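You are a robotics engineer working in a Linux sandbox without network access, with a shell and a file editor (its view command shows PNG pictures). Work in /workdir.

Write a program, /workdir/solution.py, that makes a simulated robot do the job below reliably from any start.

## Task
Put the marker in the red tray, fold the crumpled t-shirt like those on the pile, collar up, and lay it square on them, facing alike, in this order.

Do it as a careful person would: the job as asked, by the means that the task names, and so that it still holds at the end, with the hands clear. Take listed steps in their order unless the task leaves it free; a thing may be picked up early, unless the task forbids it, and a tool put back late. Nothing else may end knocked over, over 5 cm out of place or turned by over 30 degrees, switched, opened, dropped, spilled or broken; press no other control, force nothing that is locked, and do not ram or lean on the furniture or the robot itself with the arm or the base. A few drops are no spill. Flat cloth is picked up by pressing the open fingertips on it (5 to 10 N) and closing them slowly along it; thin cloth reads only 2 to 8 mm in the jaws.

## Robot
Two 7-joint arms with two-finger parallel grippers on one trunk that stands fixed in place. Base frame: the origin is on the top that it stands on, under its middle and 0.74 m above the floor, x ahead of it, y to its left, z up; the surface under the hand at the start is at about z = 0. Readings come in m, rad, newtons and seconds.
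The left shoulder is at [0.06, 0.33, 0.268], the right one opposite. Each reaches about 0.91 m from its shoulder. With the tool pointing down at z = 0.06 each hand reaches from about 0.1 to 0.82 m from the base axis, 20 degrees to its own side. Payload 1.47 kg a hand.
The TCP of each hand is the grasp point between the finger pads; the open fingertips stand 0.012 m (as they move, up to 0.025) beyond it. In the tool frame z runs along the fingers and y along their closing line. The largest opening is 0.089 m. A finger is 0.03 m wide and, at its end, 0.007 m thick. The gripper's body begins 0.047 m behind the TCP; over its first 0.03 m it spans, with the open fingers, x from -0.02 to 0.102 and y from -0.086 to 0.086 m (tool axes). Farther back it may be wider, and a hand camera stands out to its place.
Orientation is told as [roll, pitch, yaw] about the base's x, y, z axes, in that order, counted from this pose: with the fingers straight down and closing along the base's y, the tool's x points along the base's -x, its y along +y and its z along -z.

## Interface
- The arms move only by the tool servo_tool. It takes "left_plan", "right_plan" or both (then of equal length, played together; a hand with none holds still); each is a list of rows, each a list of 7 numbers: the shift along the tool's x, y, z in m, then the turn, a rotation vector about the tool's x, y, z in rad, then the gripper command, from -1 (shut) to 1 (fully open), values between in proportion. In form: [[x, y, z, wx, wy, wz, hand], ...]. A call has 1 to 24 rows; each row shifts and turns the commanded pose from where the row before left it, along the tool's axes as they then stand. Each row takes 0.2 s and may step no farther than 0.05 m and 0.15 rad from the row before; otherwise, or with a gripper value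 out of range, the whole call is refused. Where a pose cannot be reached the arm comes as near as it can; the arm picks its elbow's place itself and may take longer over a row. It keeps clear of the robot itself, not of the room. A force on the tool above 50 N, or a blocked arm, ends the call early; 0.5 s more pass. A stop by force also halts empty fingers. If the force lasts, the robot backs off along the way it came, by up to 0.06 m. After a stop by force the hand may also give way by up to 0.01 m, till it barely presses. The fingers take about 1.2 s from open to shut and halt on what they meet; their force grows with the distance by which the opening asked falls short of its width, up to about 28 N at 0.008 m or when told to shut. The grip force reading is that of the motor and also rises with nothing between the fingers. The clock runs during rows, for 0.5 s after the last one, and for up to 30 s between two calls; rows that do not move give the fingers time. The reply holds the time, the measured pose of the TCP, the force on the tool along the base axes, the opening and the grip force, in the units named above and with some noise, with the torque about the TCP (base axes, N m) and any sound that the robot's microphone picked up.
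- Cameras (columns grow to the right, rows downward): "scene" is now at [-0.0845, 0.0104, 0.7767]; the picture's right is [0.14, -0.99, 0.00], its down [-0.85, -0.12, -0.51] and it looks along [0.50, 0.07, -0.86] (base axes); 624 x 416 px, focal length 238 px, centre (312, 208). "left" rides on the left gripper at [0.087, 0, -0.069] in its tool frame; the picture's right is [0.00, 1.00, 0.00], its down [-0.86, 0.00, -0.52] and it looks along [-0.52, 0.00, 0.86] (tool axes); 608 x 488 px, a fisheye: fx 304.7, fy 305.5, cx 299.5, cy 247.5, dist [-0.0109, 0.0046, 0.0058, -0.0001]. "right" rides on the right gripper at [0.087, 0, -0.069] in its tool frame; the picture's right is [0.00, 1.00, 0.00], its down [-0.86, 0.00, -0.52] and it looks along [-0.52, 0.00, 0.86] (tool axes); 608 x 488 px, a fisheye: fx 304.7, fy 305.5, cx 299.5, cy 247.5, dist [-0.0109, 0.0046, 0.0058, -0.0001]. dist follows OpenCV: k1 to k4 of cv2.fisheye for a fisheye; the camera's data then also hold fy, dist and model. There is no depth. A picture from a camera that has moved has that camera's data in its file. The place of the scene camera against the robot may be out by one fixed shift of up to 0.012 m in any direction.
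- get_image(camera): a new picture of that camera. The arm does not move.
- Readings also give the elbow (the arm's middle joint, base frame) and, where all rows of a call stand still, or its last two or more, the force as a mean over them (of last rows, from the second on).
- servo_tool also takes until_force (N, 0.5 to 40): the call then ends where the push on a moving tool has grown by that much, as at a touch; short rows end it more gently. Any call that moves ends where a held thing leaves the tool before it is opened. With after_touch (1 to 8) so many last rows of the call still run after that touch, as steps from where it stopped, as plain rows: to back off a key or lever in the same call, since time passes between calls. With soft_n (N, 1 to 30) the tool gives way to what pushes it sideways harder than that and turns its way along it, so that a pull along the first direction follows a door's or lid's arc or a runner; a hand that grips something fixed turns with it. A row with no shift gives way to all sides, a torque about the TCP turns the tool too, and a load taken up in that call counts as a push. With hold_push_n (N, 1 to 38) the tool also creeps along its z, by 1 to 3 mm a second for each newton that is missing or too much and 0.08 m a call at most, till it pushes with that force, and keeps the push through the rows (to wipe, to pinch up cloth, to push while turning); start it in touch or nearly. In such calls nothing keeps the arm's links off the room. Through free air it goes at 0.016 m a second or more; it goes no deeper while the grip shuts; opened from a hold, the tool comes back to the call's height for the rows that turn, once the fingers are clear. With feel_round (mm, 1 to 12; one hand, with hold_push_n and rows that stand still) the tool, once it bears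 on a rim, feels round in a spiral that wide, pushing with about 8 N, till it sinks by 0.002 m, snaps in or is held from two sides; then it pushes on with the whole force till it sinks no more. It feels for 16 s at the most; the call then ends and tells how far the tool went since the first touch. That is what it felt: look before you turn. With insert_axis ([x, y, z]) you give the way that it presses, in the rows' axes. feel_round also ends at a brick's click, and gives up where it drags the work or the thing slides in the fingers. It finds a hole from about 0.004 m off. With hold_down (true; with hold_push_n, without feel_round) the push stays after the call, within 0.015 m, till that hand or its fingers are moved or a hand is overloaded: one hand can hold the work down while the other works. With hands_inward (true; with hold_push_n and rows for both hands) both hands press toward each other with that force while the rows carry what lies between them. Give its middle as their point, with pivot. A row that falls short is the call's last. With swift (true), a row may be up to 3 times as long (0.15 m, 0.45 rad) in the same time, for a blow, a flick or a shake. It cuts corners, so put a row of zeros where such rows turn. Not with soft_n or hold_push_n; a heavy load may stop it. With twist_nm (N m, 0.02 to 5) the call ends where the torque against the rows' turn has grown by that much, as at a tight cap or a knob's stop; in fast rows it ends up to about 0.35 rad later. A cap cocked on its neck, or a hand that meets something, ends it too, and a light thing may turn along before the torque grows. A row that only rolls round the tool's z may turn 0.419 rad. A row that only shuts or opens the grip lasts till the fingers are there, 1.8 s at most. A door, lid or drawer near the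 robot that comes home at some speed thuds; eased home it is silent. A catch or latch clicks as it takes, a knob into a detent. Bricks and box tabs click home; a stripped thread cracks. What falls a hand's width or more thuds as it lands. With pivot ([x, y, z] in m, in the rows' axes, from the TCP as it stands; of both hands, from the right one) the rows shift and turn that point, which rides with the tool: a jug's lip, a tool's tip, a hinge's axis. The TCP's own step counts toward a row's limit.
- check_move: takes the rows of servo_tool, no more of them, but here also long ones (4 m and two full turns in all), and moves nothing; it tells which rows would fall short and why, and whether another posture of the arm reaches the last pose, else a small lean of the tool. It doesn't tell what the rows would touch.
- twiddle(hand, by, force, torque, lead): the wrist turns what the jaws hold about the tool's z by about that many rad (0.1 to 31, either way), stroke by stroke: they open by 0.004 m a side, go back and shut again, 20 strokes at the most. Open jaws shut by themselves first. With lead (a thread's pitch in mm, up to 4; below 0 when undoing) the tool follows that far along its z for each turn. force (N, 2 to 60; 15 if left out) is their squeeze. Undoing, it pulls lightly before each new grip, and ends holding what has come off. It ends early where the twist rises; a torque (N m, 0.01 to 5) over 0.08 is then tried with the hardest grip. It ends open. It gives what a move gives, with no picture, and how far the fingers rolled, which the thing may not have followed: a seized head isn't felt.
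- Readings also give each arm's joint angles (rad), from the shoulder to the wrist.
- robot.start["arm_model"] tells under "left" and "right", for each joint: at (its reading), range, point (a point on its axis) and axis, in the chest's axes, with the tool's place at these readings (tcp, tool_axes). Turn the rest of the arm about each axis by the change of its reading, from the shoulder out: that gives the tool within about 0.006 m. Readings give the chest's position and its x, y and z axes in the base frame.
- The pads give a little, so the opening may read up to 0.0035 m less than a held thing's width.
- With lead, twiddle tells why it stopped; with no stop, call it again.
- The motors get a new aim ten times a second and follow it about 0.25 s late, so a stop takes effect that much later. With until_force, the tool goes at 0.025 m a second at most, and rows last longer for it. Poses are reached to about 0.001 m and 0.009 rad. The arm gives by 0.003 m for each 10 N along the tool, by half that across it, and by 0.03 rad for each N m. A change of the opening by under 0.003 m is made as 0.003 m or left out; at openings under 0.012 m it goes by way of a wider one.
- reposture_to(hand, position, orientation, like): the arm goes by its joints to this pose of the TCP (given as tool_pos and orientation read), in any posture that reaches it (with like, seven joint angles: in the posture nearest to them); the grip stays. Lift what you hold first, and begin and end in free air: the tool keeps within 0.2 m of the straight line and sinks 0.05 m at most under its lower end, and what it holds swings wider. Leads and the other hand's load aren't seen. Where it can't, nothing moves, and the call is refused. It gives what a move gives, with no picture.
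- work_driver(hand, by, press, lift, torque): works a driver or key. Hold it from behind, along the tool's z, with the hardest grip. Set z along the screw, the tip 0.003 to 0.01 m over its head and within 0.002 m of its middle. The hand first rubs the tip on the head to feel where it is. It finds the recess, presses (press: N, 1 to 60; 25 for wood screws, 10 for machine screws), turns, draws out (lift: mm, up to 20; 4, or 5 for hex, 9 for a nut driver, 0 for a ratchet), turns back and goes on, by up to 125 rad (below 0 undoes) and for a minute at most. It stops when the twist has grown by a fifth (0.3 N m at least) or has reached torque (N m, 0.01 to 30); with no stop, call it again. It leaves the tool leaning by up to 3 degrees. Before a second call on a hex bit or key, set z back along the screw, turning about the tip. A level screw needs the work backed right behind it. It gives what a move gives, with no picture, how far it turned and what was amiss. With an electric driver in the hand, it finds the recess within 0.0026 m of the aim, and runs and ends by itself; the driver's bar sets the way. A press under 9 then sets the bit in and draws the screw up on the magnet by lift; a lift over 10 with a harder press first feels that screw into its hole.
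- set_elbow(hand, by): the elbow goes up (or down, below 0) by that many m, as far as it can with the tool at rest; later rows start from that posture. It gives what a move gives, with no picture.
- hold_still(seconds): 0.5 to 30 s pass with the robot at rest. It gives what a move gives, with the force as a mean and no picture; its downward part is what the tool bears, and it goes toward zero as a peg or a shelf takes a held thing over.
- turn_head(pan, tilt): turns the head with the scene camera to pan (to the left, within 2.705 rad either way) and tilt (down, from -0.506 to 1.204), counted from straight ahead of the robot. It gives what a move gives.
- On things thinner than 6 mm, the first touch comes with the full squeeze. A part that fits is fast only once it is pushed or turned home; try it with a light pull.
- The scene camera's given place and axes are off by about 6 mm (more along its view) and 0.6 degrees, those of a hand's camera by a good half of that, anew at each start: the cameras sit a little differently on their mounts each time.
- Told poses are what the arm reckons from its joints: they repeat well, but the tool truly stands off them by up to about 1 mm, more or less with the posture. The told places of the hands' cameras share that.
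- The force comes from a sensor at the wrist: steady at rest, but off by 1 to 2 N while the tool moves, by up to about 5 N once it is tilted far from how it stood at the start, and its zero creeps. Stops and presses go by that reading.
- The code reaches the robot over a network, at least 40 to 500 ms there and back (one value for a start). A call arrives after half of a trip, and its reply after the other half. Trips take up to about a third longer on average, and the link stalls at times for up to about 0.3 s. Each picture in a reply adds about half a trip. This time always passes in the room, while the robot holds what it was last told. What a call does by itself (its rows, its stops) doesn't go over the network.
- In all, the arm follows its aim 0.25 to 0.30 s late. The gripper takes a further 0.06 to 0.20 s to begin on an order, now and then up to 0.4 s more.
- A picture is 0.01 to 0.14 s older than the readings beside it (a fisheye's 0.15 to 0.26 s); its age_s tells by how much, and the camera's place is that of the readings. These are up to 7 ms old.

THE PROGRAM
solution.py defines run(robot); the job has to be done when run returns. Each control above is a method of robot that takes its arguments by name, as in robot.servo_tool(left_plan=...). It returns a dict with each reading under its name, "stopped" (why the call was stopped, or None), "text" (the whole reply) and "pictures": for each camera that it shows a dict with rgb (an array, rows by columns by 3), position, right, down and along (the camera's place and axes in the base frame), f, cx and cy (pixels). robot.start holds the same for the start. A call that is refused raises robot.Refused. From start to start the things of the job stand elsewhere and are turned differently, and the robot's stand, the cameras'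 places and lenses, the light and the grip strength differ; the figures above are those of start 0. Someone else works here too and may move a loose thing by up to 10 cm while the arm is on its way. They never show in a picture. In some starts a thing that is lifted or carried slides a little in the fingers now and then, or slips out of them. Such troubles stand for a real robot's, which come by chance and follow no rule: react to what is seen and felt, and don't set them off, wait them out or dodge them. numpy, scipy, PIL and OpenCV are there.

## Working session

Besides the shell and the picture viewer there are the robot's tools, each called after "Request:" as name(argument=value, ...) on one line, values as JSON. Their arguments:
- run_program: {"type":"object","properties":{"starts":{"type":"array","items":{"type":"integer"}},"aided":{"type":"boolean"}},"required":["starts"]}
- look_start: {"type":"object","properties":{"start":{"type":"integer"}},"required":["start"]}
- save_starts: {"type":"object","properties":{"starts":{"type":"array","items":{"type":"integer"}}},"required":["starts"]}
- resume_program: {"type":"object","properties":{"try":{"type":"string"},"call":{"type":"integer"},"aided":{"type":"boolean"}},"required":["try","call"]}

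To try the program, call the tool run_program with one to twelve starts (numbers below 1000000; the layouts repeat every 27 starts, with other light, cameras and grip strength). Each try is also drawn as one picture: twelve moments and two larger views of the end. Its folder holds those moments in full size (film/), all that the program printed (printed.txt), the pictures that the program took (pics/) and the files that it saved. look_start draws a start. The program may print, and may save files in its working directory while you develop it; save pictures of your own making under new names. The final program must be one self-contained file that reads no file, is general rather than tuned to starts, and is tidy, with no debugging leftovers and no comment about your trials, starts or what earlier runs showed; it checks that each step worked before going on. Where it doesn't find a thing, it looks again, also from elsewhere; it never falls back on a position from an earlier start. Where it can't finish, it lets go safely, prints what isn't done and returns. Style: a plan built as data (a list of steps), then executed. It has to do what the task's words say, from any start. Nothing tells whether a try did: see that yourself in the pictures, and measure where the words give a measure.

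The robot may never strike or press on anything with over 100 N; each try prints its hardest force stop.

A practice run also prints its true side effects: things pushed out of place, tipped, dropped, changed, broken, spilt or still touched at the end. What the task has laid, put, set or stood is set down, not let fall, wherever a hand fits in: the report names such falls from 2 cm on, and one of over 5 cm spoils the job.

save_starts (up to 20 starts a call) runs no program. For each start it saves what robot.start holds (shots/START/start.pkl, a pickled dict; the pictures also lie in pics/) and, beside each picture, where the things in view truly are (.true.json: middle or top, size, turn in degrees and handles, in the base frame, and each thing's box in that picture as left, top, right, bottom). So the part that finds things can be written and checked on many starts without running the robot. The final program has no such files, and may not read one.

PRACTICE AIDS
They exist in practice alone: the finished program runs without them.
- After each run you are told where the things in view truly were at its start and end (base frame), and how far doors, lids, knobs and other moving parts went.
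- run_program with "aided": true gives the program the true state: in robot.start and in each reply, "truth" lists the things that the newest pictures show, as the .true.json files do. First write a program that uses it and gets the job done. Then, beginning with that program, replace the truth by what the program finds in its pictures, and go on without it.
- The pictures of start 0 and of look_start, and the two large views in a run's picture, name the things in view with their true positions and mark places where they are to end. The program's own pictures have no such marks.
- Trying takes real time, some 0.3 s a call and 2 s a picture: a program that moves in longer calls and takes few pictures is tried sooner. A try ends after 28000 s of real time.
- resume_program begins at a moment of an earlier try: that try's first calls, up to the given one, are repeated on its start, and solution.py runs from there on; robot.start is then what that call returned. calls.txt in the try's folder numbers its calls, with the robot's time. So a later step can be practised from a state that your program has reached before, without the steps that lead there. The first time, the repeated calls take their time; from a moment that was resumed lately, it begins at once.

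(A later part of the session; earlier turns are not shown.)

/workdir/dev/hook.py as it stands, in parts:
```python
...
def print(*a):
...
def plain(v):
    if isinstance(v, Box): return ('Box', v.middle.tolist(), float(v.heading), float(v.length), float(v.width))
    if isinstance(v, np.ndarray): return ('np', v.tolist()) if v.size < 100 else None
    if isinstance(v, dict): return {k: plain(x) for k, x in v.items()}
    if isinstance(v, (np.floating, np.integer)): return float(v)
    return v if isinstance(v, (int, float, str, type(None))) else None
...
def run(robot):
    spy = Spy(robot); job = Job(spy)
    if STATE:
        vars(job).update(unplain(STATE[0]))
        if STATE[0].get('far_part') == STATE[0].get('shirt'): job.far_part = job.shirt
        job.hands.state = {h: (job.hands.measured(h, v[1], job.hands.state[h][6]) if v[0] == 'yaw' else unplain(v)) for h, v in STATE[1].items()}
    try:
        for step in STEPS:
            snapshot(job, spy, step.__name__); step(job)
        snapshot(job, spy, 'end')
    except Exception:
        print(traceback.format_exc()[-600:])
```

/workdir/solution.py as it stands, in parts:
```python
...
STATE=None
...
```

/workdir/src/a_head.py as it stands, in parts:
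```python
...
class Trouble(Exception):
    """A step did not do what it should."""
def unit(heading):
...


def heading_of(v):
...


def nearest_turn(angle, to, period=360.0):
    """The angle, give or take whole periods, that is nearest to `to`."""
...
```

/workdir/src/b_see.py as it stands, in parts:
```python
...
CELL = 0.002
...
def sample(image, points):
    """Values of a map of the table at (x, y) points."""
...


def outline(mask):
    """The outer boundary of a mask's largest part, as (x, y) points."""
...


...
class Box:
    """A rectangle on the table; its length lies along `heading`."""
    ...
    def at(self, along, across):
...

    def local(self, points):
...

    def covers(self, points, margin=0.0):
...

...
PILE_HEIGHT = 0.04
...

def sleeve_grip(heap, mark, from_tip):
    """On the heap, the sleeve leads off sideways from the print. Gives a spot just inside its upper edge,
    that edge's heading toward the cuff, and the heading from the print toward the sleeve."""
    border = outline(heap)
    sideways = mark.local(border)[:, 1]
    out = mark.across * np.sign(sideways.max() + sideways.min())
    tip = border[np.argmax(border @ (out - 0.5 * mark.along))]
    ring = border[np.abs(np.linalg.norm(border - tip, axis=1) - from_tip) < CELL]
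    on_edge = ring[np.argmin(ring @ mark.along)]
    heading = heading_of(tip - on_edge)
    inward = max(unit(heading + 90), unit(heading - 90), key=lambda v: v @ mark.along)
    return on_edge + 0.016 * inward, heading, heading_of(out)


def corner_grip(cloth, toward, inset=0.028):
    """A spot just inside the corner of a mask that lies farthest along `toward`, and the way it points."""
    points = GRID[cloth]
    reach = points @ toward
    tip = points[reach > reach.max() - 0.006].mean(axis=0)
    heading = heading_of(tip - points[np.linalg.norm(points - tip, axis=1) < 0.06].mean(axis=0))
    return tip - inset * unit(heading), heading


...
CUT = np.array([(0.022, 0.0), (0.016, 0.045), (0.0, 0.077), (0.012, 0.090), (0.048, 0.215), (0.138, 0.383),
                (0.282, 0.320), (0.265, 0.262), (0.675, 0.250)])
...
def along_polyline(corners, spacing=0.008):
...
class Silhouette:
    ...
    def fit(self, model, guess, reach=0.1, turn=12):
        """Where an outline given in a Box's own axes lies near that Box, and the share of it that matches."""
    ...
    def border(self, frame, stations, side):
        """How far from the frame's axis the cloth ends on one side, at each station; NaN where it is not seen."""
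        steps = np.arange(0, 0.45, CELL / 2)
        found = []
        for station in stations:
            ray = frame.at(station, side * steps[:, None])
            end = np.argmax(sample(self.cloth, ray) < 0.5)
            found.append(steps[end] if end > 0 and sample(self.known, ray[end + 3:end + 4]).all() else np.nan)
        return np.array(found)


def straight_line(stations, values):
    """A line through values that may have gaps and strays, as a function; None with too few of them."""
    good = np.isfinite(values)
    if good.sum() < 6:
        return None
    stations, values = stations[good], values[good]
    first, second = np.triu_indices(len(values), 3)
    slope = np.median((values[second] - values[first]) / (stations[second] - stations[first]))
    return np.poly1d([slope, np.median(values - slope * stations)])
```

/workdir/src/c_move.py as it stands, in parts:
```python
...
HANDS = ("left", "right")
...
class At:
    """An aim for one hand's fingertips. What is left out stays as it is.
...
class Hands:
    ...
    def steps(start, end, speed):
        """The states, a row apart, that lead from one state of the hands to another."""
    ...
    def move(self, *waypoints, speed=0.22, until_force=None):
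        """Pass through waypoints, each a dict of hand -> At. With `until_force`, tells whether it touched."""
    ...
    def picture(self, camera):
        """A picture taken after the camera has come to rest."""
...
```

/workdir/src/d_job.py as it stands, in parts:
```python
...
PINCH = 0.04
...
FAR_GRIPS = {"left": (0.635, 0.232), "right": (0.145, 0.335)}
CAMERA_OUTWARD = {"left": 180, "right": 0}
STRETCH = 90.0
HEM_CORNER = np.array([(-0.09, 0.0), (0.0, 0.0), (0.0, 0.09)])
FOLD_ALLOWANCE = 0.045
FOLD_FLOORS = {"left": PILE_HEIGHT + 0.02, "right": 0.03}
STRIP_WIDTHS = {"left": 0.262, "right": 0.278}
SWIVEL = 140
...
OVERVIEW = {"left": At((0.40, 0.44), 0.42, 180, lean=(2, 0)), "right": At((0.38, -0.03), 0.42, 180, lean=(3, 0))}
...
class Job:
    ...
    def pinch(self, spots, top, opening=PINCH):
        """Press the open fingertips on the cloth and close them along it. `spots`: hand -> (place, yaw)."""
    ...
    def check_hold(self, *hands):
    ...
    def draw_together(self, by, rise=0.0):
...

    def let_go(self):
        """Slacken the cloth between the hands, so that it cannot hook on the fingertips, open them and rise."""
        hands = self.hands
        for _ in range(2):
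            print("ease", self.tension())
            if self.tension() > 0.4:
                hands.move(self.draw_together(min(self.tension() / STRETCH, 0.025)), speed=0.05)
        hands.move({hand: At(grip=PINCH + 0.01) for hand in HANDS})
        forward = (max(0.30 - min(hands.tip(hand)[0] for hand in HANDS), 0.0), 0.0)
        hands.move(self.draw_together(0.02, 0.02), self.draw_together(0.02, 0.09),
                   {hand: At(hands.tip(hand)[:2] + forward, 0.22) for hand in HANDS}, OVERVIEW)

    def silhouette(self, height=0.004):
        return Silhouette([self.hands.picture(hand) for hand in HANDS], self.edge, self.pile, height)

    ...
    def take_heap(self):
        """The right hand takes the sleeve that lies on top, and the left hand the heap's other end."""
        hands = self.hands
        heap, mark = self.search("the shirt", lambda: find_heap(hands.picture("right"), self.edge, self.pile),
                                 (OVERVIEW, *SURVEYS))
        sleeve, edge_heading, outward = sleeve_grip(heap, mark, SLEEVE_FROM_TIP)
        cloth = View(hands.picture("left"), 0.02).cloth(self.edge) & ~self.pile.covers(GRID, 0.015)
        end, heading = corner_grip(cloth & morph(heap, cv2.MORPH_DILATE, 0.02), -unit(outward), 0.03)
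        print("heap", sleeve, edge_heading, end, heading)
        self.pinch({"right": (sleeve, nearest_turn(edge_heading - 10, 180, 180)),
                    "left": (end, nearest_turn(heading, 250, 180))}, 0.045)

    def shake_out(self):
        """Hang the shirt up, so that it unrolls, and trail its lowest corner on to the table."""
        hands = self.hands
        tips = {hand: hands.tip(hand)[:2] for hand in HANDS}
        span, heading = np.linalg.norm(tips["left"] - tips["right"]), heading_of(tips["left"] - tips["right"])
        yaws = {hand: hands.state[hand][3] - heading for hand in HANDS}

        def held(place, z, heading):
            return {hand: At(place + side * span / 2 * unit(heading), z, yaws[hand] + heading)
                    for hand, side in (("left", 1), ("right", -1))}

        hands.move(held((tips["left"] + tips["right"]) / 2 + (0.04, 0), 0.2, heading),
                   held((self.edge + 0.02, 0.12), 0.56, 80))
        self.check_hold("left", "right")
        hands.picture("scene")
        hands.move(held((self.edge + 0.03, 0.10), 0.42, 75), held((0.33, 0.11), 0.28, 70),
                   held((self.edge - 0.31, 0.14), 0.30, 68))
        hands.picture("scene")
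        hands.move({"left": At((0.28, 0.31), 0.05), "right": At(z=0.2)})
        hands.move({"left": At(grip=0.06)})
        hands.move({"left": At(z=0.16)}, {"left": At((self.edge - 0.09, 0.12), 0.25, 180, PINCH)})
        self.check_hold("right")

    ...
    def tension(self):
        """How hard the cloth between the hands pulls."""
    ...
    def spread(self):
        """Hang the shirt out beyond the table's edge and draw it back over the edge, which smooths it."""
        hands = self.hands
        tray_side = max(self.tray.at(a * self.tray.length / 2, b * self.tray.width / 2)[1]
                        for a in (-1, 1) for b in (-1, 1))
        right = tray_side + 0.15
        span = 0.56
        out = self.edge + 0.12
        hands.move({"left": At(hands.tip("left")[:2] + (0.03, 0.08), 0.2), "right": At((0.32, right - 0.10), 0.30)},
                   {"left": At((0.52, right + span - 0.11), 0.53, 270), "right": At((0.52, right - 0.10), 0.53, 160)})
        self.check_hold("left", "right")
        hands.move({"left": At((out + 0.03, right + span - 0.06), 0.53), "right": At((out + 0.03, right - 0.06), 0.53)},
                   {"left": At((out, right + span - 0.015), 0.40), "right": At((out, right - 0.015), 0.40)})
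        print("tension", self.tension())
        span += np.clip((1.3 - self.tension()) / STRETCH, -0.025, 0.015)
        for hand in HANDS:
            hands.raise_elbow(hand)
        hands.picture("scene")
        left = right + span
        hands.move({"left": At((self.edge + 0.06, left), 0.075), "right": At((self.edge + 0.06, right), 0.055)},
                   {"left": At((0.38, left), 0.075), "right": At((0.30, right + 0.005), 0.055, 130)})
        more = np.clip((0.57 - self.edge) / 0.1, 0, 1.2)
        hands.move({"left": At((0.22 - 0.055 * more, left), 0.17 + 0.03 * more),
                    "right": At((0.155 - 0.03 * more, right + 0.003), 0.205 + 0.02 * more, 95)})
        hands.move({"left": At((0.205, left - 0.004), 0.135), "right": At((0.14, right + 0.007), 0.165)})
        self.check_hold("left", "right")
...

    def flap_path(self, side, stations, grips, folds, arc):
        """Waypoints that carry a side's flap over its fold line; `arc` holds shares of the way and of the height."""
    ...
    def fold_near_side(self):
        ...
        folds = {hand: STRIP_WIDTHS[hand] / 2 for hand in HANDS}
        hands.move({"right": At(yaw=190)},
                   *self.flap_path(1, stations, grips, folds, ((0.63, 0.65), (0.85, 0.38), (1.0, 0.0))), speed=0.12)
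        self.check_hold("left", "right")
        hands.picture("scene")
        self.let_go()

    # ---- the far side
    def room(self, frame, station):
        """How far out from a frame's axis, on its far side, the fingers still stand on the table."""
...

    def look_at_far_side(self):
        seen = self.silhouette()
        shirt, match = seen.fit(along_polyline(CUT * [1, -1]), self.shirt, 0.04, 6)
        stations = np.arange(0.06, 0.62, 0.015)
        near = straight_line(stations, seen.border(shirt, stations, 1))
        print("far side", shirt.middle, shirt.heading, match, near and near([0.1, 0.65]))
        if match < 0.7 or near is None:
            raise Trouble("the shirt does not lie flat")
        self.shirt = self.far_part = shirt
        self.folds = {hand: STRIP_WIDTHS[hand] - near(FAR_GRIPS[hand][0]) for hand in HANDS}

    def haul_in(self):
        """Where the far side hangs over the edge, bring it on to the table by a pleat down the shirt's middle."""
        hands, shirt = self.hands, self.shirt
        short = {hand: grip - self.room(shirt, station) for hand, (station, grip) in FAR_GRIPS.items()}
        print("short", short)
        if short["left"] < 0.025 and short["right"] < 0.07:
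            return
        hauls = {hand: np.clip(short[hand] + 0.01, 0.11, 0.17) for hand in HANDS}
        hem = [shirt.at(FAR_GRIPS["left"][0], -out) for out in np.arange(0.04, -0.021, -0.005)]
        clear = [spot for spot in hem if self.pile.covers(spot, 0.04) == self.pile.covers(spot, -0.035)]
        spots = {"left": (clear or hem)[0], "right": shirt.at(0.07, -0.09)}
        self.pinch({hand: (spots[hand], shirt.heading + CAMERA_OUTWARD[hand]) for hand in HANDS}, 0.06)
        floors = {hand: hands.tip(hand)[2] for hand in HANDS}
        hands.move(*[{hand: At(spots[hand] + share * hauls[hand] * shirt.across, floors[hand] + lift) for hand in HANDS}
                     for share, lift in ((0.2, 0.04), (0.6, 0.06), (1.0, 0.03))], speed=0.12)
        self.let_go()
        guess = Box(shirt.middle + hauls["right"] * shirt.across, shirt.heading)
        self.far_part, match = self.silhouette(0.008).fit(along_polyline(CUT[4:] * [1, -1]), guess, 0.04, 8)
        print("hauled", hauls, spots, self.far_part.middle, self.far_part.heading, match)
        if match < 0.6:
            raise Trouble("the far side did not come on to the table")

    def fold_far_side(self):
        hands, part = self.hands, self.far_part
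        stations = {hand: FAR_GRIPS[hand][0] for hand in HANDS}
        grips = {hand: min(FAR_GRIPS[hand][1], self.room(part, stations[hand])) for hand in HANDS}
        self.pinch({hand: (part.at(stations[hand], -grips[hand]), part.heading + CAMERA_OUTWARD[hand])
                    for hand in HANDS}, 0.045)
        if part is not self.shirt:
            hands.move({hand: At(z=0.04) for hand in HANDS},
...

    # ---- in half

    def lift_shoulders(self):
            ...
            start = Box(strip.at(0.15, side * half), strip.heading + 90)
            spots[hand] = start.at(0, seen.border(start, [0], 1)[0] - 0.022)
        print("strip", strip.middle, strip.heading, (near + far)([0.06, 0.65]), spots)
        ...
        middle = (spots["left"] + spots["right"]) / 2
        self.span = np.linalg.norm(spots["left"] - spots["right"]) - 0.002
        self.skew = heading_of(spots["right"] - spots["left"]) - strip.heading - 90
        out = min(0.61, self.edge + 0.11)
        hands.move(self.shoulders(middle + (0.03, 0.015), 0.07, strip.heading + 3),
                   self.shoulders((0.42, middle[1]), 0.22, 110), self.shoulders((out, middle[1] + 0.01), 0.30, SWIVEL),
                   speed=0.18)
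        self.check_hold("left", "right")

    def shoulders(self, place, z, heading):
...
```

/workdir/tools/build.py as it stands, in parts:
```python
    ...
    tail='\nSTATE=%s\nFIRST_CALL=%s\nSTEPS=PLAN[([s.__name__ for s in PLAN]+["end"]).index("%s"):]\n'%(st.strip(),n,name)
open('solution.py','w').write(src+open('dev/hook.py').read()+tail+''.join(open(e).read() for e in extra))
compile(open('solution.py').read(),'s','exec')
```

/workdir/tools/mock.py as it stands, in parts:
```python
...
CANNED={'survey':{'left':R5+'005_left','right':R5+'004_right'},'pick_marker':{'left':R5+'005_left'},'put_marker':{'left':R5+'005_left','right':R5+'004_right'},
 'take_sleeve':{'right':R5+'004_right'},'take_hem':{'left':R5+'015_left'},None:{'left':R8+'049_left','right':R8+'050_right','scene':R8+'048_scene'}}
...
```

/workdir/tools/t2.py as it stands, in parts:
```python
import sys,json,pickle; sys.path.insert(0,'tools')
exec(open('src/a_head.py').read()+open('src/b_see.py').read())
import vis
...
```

```bash
cd /workdir && python3 - <<'EOF'
s=open('src/b_see.py').read()
a=s.index('def sleeve_grip'); b=s.index('def corner_grip')
s=s[:a]+'''def sleeve_grip(heap, mark, from_tip):
    """On the heap, the sleeve leads off sideways from the print. Gives a spot just inside its upper edge,
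    the heading from there toward the hem, and the heading from the print toward the sleeve."""
    border = outline(heap)
    sideways = mark.local(border)[:, 1]
    out = mark.across * np.sign(sideways.max() + sideways.min())
    tip = border[np.argmax(border @ (out - 0.5 * mark.along))]
    ring = border[np.abs(np.linalg.norm(border - tip, axis=1) - from_tip) < CELL]
    on_edge = ring[np.argmin(ring @ mark.along)]
    heading = heading_of(tip - on_edge)
    inward = max((1, -1), key=lambda turn: unit(heading + 90 * turn) @ mark.along)
    return on_edge + 0.022 * unit(heading + 90 * inward), heading + 68 * inward, heading_of(out)


'''+s[b:]
a=s.index('        found = []\n        for station in stations:'); b=s.index('def straight_line')
s=s[:a]+'''        found = []
        for station in stations:
            ray = frame.at(station, side * steps[:, None])
            on_cloth = np.flatnonzero(sample(self.cloth, ray[:-5]) > 0.5)
            ends_in_view = len(on_cloth) and sample(self.known, ray[[on_cloth[-1] + 4]])[0] > 0.99
            found.append(steps[on_cloth[-1] + 1] if ends_in_view else np.nan)
        return np.array(found)


'''+s[b:]
open('src/b_see.py','w').write(s)

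s=open('src/d_job.py').read()
s=s.replace("sleeve, edge_heading, outward = sleeve_grip","sleeve, downward, outward = sleeve_grip").replace('print("heap", sleeve, edge_heading,','print("heap", sleeve, downward,')
s=s.replace("nearest_turn(edge_heading - 10, 180, 180)","nearest_turn(downward, 200, 180)")
s=s.replace('At((0.52, right - 0.10), 0.53, 160)','At((0.52, right - 0.10), 0.53, 270)')
s=s.replace('At((0.30, right + 0.005), 0.055, 130)','At((0.30, right + 0.005), 0.055)').replace('0.205 + 0.02 * more, 95)','0.205 + 0.02 * more)')
s=s.replace('''        hands.move({"right": At(yaw=190)},
                   *self.flap_path(1, stations, grips, folds, ((0.63, 0.65), (0.85, 0.38), (1.0, 0.0))), speed=0.12)
        self.check_hold("left", "right")
        hands.picture("scene")
        self.let_go()
''','''        arc = ((0.65, 0.65), (0.93, 0.5), (1.05, 0.27), (1.0, 0.0))
        hands.move(*self.flap_path(1, stations, grips, folds, arc), speed=0.12)
        self.check_hold("left", "right")
        hands.picture("right")
        self.let_go({"left": -SWEEP * self.shirt.across})
''')
a=s.index('    def let_go(self'); b=s.index('    def silhouette(self')
s=s[:a]+'''    def let_go(self, sweeps=None):
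        """Slacken the cloth between the hands, so that it cannot hook on the fingertips, open them and rise.
        A hand with a sweep first brushes that way, which unrolls the edge that it held."""
        hands = self.hands
        for _ in range(2):
            print("ease", self.tension())
            if self.tension() > 0.4:
                hands.move(self.draw_together(min(self.tension() / STRETCH, 0.025)), speed=0.05)
        hands.move({hand: At(grip=PINCH + 0.01) for hand in HANDS})
        low, high = self.draw_together(0.015, 0.008), self.draw_together(0.015, 0.09)
        for hand, sweep in (sweeps or {}).items():
            low[hand].place = high[hand].place = low[hand].place + sweep
        forward = (max(0.30 - min(aim.place[0] for aim in high.values()), 0.0), 0.0)
        hands.move(low, high, {hand: At(high[hand].place + forward, 0.22) for hand in HANDS}, OVERVIEW)

'''+s[b:]
s=s.replace("STRETCH = 90.0","SWEEP = 0.045\nSTRETCH = 90.0")
s=s.replace('FOLD_FLOORS = {"left": PILE_HEIGHT + 0.02, "right": 0.03}','FOLD_FLOORS = {"left": PILE_HEIGHT + 0.012, "right": 0.026}')
s=s.replace('STRIP_WIDTHS = {"left": 0.262, "right": 0.278}','STRIP_WIDTHS = {"left": 0.256, "right": 0.278}')
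a=s.index('    def look_at_far_side(self'); b=s.index('    # ---- in half')
s=s[:a]+'''    def look_at_far_side(self):
        seen = self.silhouette()
        shirt, match = seen.fit(along_polyline(CUT * [1, -1]), self.shirt, 0.04, 6)
        stations = np.arange(0.06, 0.62, 0.015)
        near = straight_line(stations, seen.border(shirt, stations, 1))
        print("far side", shirt.middle, shirt.heading, match, near and near([0.1, 0.65]))
        if match < 0.7 or near is None:
            raise Trouble("the shirt does not lie flat")
        self.shirt = shirt
        self.folds = {hand: STRIP_WIDTHS[hand] - near(FAR_GRIPS[hand][0]) for hand in HANDS}
        self.far_parts = {"left": self.seam_frame(seen) or shirt, "right": shirt}

    def seam_frame(self, seen):
        """Where the shirt would lie, going by the hem end of its far seam alone."""
        ends = seen.border(self.shirt, np.arange(0.54, 0.65, 0.01), -1)
        if np.isfinite(ends).sum() < 4:
            return None
        print("seam", np.round(ends, 3))
        return Box(self.shirt.at(0, CUT[-1, 1] - np.nanmedian(ends)), self.shirt.heading)

    def haul_in(self):
        """Where the far side hangs over the edge, bring it on to the table by a pleat down the shirt's middle."""
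        hands, shirt = self.hands, self.shirt
        short = {hand: grip - self.room(shirt, station) for hand, (station, grip) in FAR_GRIPS.items()}
        print("short", short)
        self.pleated = short["left"] > 0.03 or short["right"] > 0.075
        if not self.pleated:
            return
        hauls = {"left": np.clip(short["left"], 0.08, 0.15), "right": np.clip(short["right"] - 0.025, 0.08, 0.15)}
        hem = [shirt.at(FAR_GRIPS["left"][0], -out) for out in np.arange(0.04, -0.021, -0.005)]
        clear = [spot for spot in hem if self.pile.covers(spot, 0.04) == self.pile.covers(spot, -0.035)]
        spots = {"left": (clear or hem)[0], "right": shirt.at(0.07, -0.09)}
        self.pinch({hand: (spots[hand], shirt.heading + CAMERA_OUTWARD[hand]) for hand in HANDS}, 0.06)
        floors = {hand: hands.tip(hand)[2] for hand in HANDS}
        hands.move(*[{hand: At(spots[hand] + share * hauls[hand] * shirt.across, floors[hand] + lift) for hand in HANDS}
                     for share, lift in ((0.2, 0.035), (0.6, 0.05), (1.0, 0.03))], speed=0.12)
        self.let_go()
        seen = self.silhouette(0.006)
        guess = Box(shirt.at(0, hauls["right"] + 0.02), shirt.heading)
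        sleeve, match = seen.fit(along_polyline(CUT[4:8] * [1, -1]), guess, 0.04, 10)
        self.far_parts = {"left": self.seam_frame(seen), "right": sleeve}
        print("hauled", hauls, spots, sleeve.middle, sleeve.heading, match)
        if match < 0.6 or self.far_parts["left"] is None:
            raise Trouble("the far side did not come on to the table")

    def fold_far_side(self):
        hands, parts = self.hands, self.far_parts
        stations = {hand: FAR_GRIPS[hand][0] for hand in HANDS}
        grips = {hand: min(FAR_GRIPS[hand][1], self.room(parts[hand], stations[hand])) for hand in HANDS}
        self.pinch({hand: (part.at(stations[hand], -grips[hand]), part.heading + CAMERA_OUTWARD[hand])
                    for hand, part in parts.items()}, 0.045)
        if self.pleated:
            hands.move({hand: At(z=0.04) for hand in HANDS},
                       {hand: At(self.shirt.at(stations[hand], -grips[hand]), 0.04) for hand in HANDS}, speed=0.12)
            self.shirt = Box(self.shirt.at(0, -0.012), self.shirt.heading)
            hands.picture("scene")
        arc = ((0.12, 0.36), (0.4, 0.64), (0.7, 0.48), (1.0, 0.0))
        hands.move(*self.flap_path(-1, stations, grips, self.folds, arc), speed=0.14)
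        self.check_hold("left", "right")
        self.let_go({"left": SWEEP * self.shirt.across})

'''+s[b:]
s=s.replace("seen.border(start, [0], 1)[0] - 0.022","seen.border(start, [0], 1)[0] - 0.017")
s=s.replace('np.linalg.norm(spots["left"] - spots["right"]) - 0.002','np.linalg.norm(spots["left"] - spots["right"]) + 0.004')
s=s.replace('''        out = min(0.61, self.edge + 0.11)
        hands.move(self.shoulders(middle + (0.03, 0.015), 0.07, strip.heading + 3),
                   self.shoulders((0.42, middle[1]), 0.22, 110), self.shoulders((out, middle[1] + 0.01), 0.30, SWIVEL),
                   speed=0.18)
''','''        hands.move(self.shoulders(middle + (0.01, 0.015), 0.07, strip.heading),
                   self.shoulders((0.31, middle[1] - 0.02), 0.22, 88), self.shoulders((0.32, -0.21), 0.30, 90),
                   speed=0.18)
''')
s=s.replace('''        self.check_hold("left", "right")
        self.let_go()
        self.packet = Box(hem''','''        self.check_hold("left", "right")
        hands.picture("scene")
        self.let_go({hand: SWEEP * hem.along for hand in HANDS})
        self.packet = Box(hem''')
open('src/d_job.py','w').write(s)
h=open('dev/hook.py').read()
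h=h.replace("\n        if STATE[0].get('far_part') == STATE[0].get('shirt'): job.far_part = job.shirt\n       ",";")
h=h.replace("isinstance(v, (np.floating, np.integer))","isinstance(v, (np.floating, np.integer, np.bool_))")
open('dev/hook.py','w').write(h)
EOF
cat > dev/x5.py <<'EOF'
STEPS = STEPS[:-1]
EOF
cat > tools/canned.py <<'EOF'
RA='/workdir/runs/017_start14/'; R16='/workdir/runs/017_start%s/'%os.environ.get('S','14')
def both(a,b,R=RA): return {'left':R+'c%03d_left'%a,'right':R+'c%03d_right'%b}
n=51 if os.environ.get('S')=='4' else 52
CANNED.update({'survey':both(3,4,R16),'pick_marker':{'left':[R16+'c005_left',R16+'c007_left']},'put_marker':both(18,13,R16),'take_heap':both(21,20,R16),'take_hem':both(33,0,R16),
 'fold_near_side':both(0,46,R16),'look_at_far_side':both(n,n+1,R16),'haul_in':both(61,62,R16),'lift_shoulders':both(61,62),'fold_in_half':both(69,70),'measure_packet':both(74,75)})
EOF
python3 tools/build.py dev/x5.py && python3 tools/mock.py | grep -v "elbow': -0.[01][0-39]" | cut -c1-220; S=4 python3 tools/mock.py lift_shoulders fold_in_half measure_packet tow_to_pile | grep -v elbow | cut -c1-220
```

```text
heap [ 0.3127 -0.044 ] 32.72757855140159 [0.3484 0.4062] 96.5106386158766
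hem corner [0.4806 0.0574] -40.098729739646686 [0.4865 0.0504] 3.3447344791393805 1.0
tension 0.0
near side [ 0.2508 -0.1531] 83.24079047629552 1.0
ease 0.0
ease 0.0
far side [ 0.2519 -0.1582] 82.9020126412161 1.0  
0.134
short {'left': np.float64(0.018032223980978285), 'right': np.float64(0.060016976938936206)}
ease 0.0
ease 0.0
strip [ 0.2727 -0.1608] 83.71220198363363 [0.2704 0.2799] {'left': array([ 0.383 , -0.1387]), 'right': array([ 0.17  , -0.1142])}
MOCK lift_shoulders {} (np.float64(0.033), 4, 5)
MOCK lift_shoulders {} (np.float64(0.001), 2, 3)
hem [0.4701 0.2487] 54.977689474122506 0.4
MOCK fold_in_half {} (np.float64(-0.039), 2, 2)
ease 0.0
ease 0.0
MOCK fold_in_half {} (np.float64(0.028), 2, 3)
MOCK fold_in_half {} (np.float64(0.028), 2, 3)
packet [0.4034 0.1439] -130.85443875546542 0.3056 0.3315071428571429
time 120.0
heap [ 0.217  -0.0402] 31.806792694435323 [0.2535 0.3882] 100.13862740476635
hem corner [0.3843 0.092 ] -33.1345840250223 [0.3928 0.0796] 7.018146052886248 1.0
tension 0.0
near side [ 0.2487 -0.0923] 87.49999994715888 1.0
ease 0.0
ease 0.0
far side [ 0.2566 -0.0898] 86.95745940197415 1.0 [0.1371 0.131 ]
short {'left': np.float64(0.07482588261938625), 'right': np.float64(0.15178124525503756)}
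ease 0.0
ease 0.0
seam [0.122 0.122 0.121 0.121 0.119 0.118 0.117 0.115 0.114 0.114 0.111]
hauled {'left': np.float64(0.08), 'right': np.float64(0.12678124525503756)} {'left': array([0.3253, 0.5424]), 'right': array([ 0.3502, -0.0247])} [ 0.0619 -0.0641] 79.20419269000284 1.0
ease 0.0
ease 0.0
time 118.00000000000001
```

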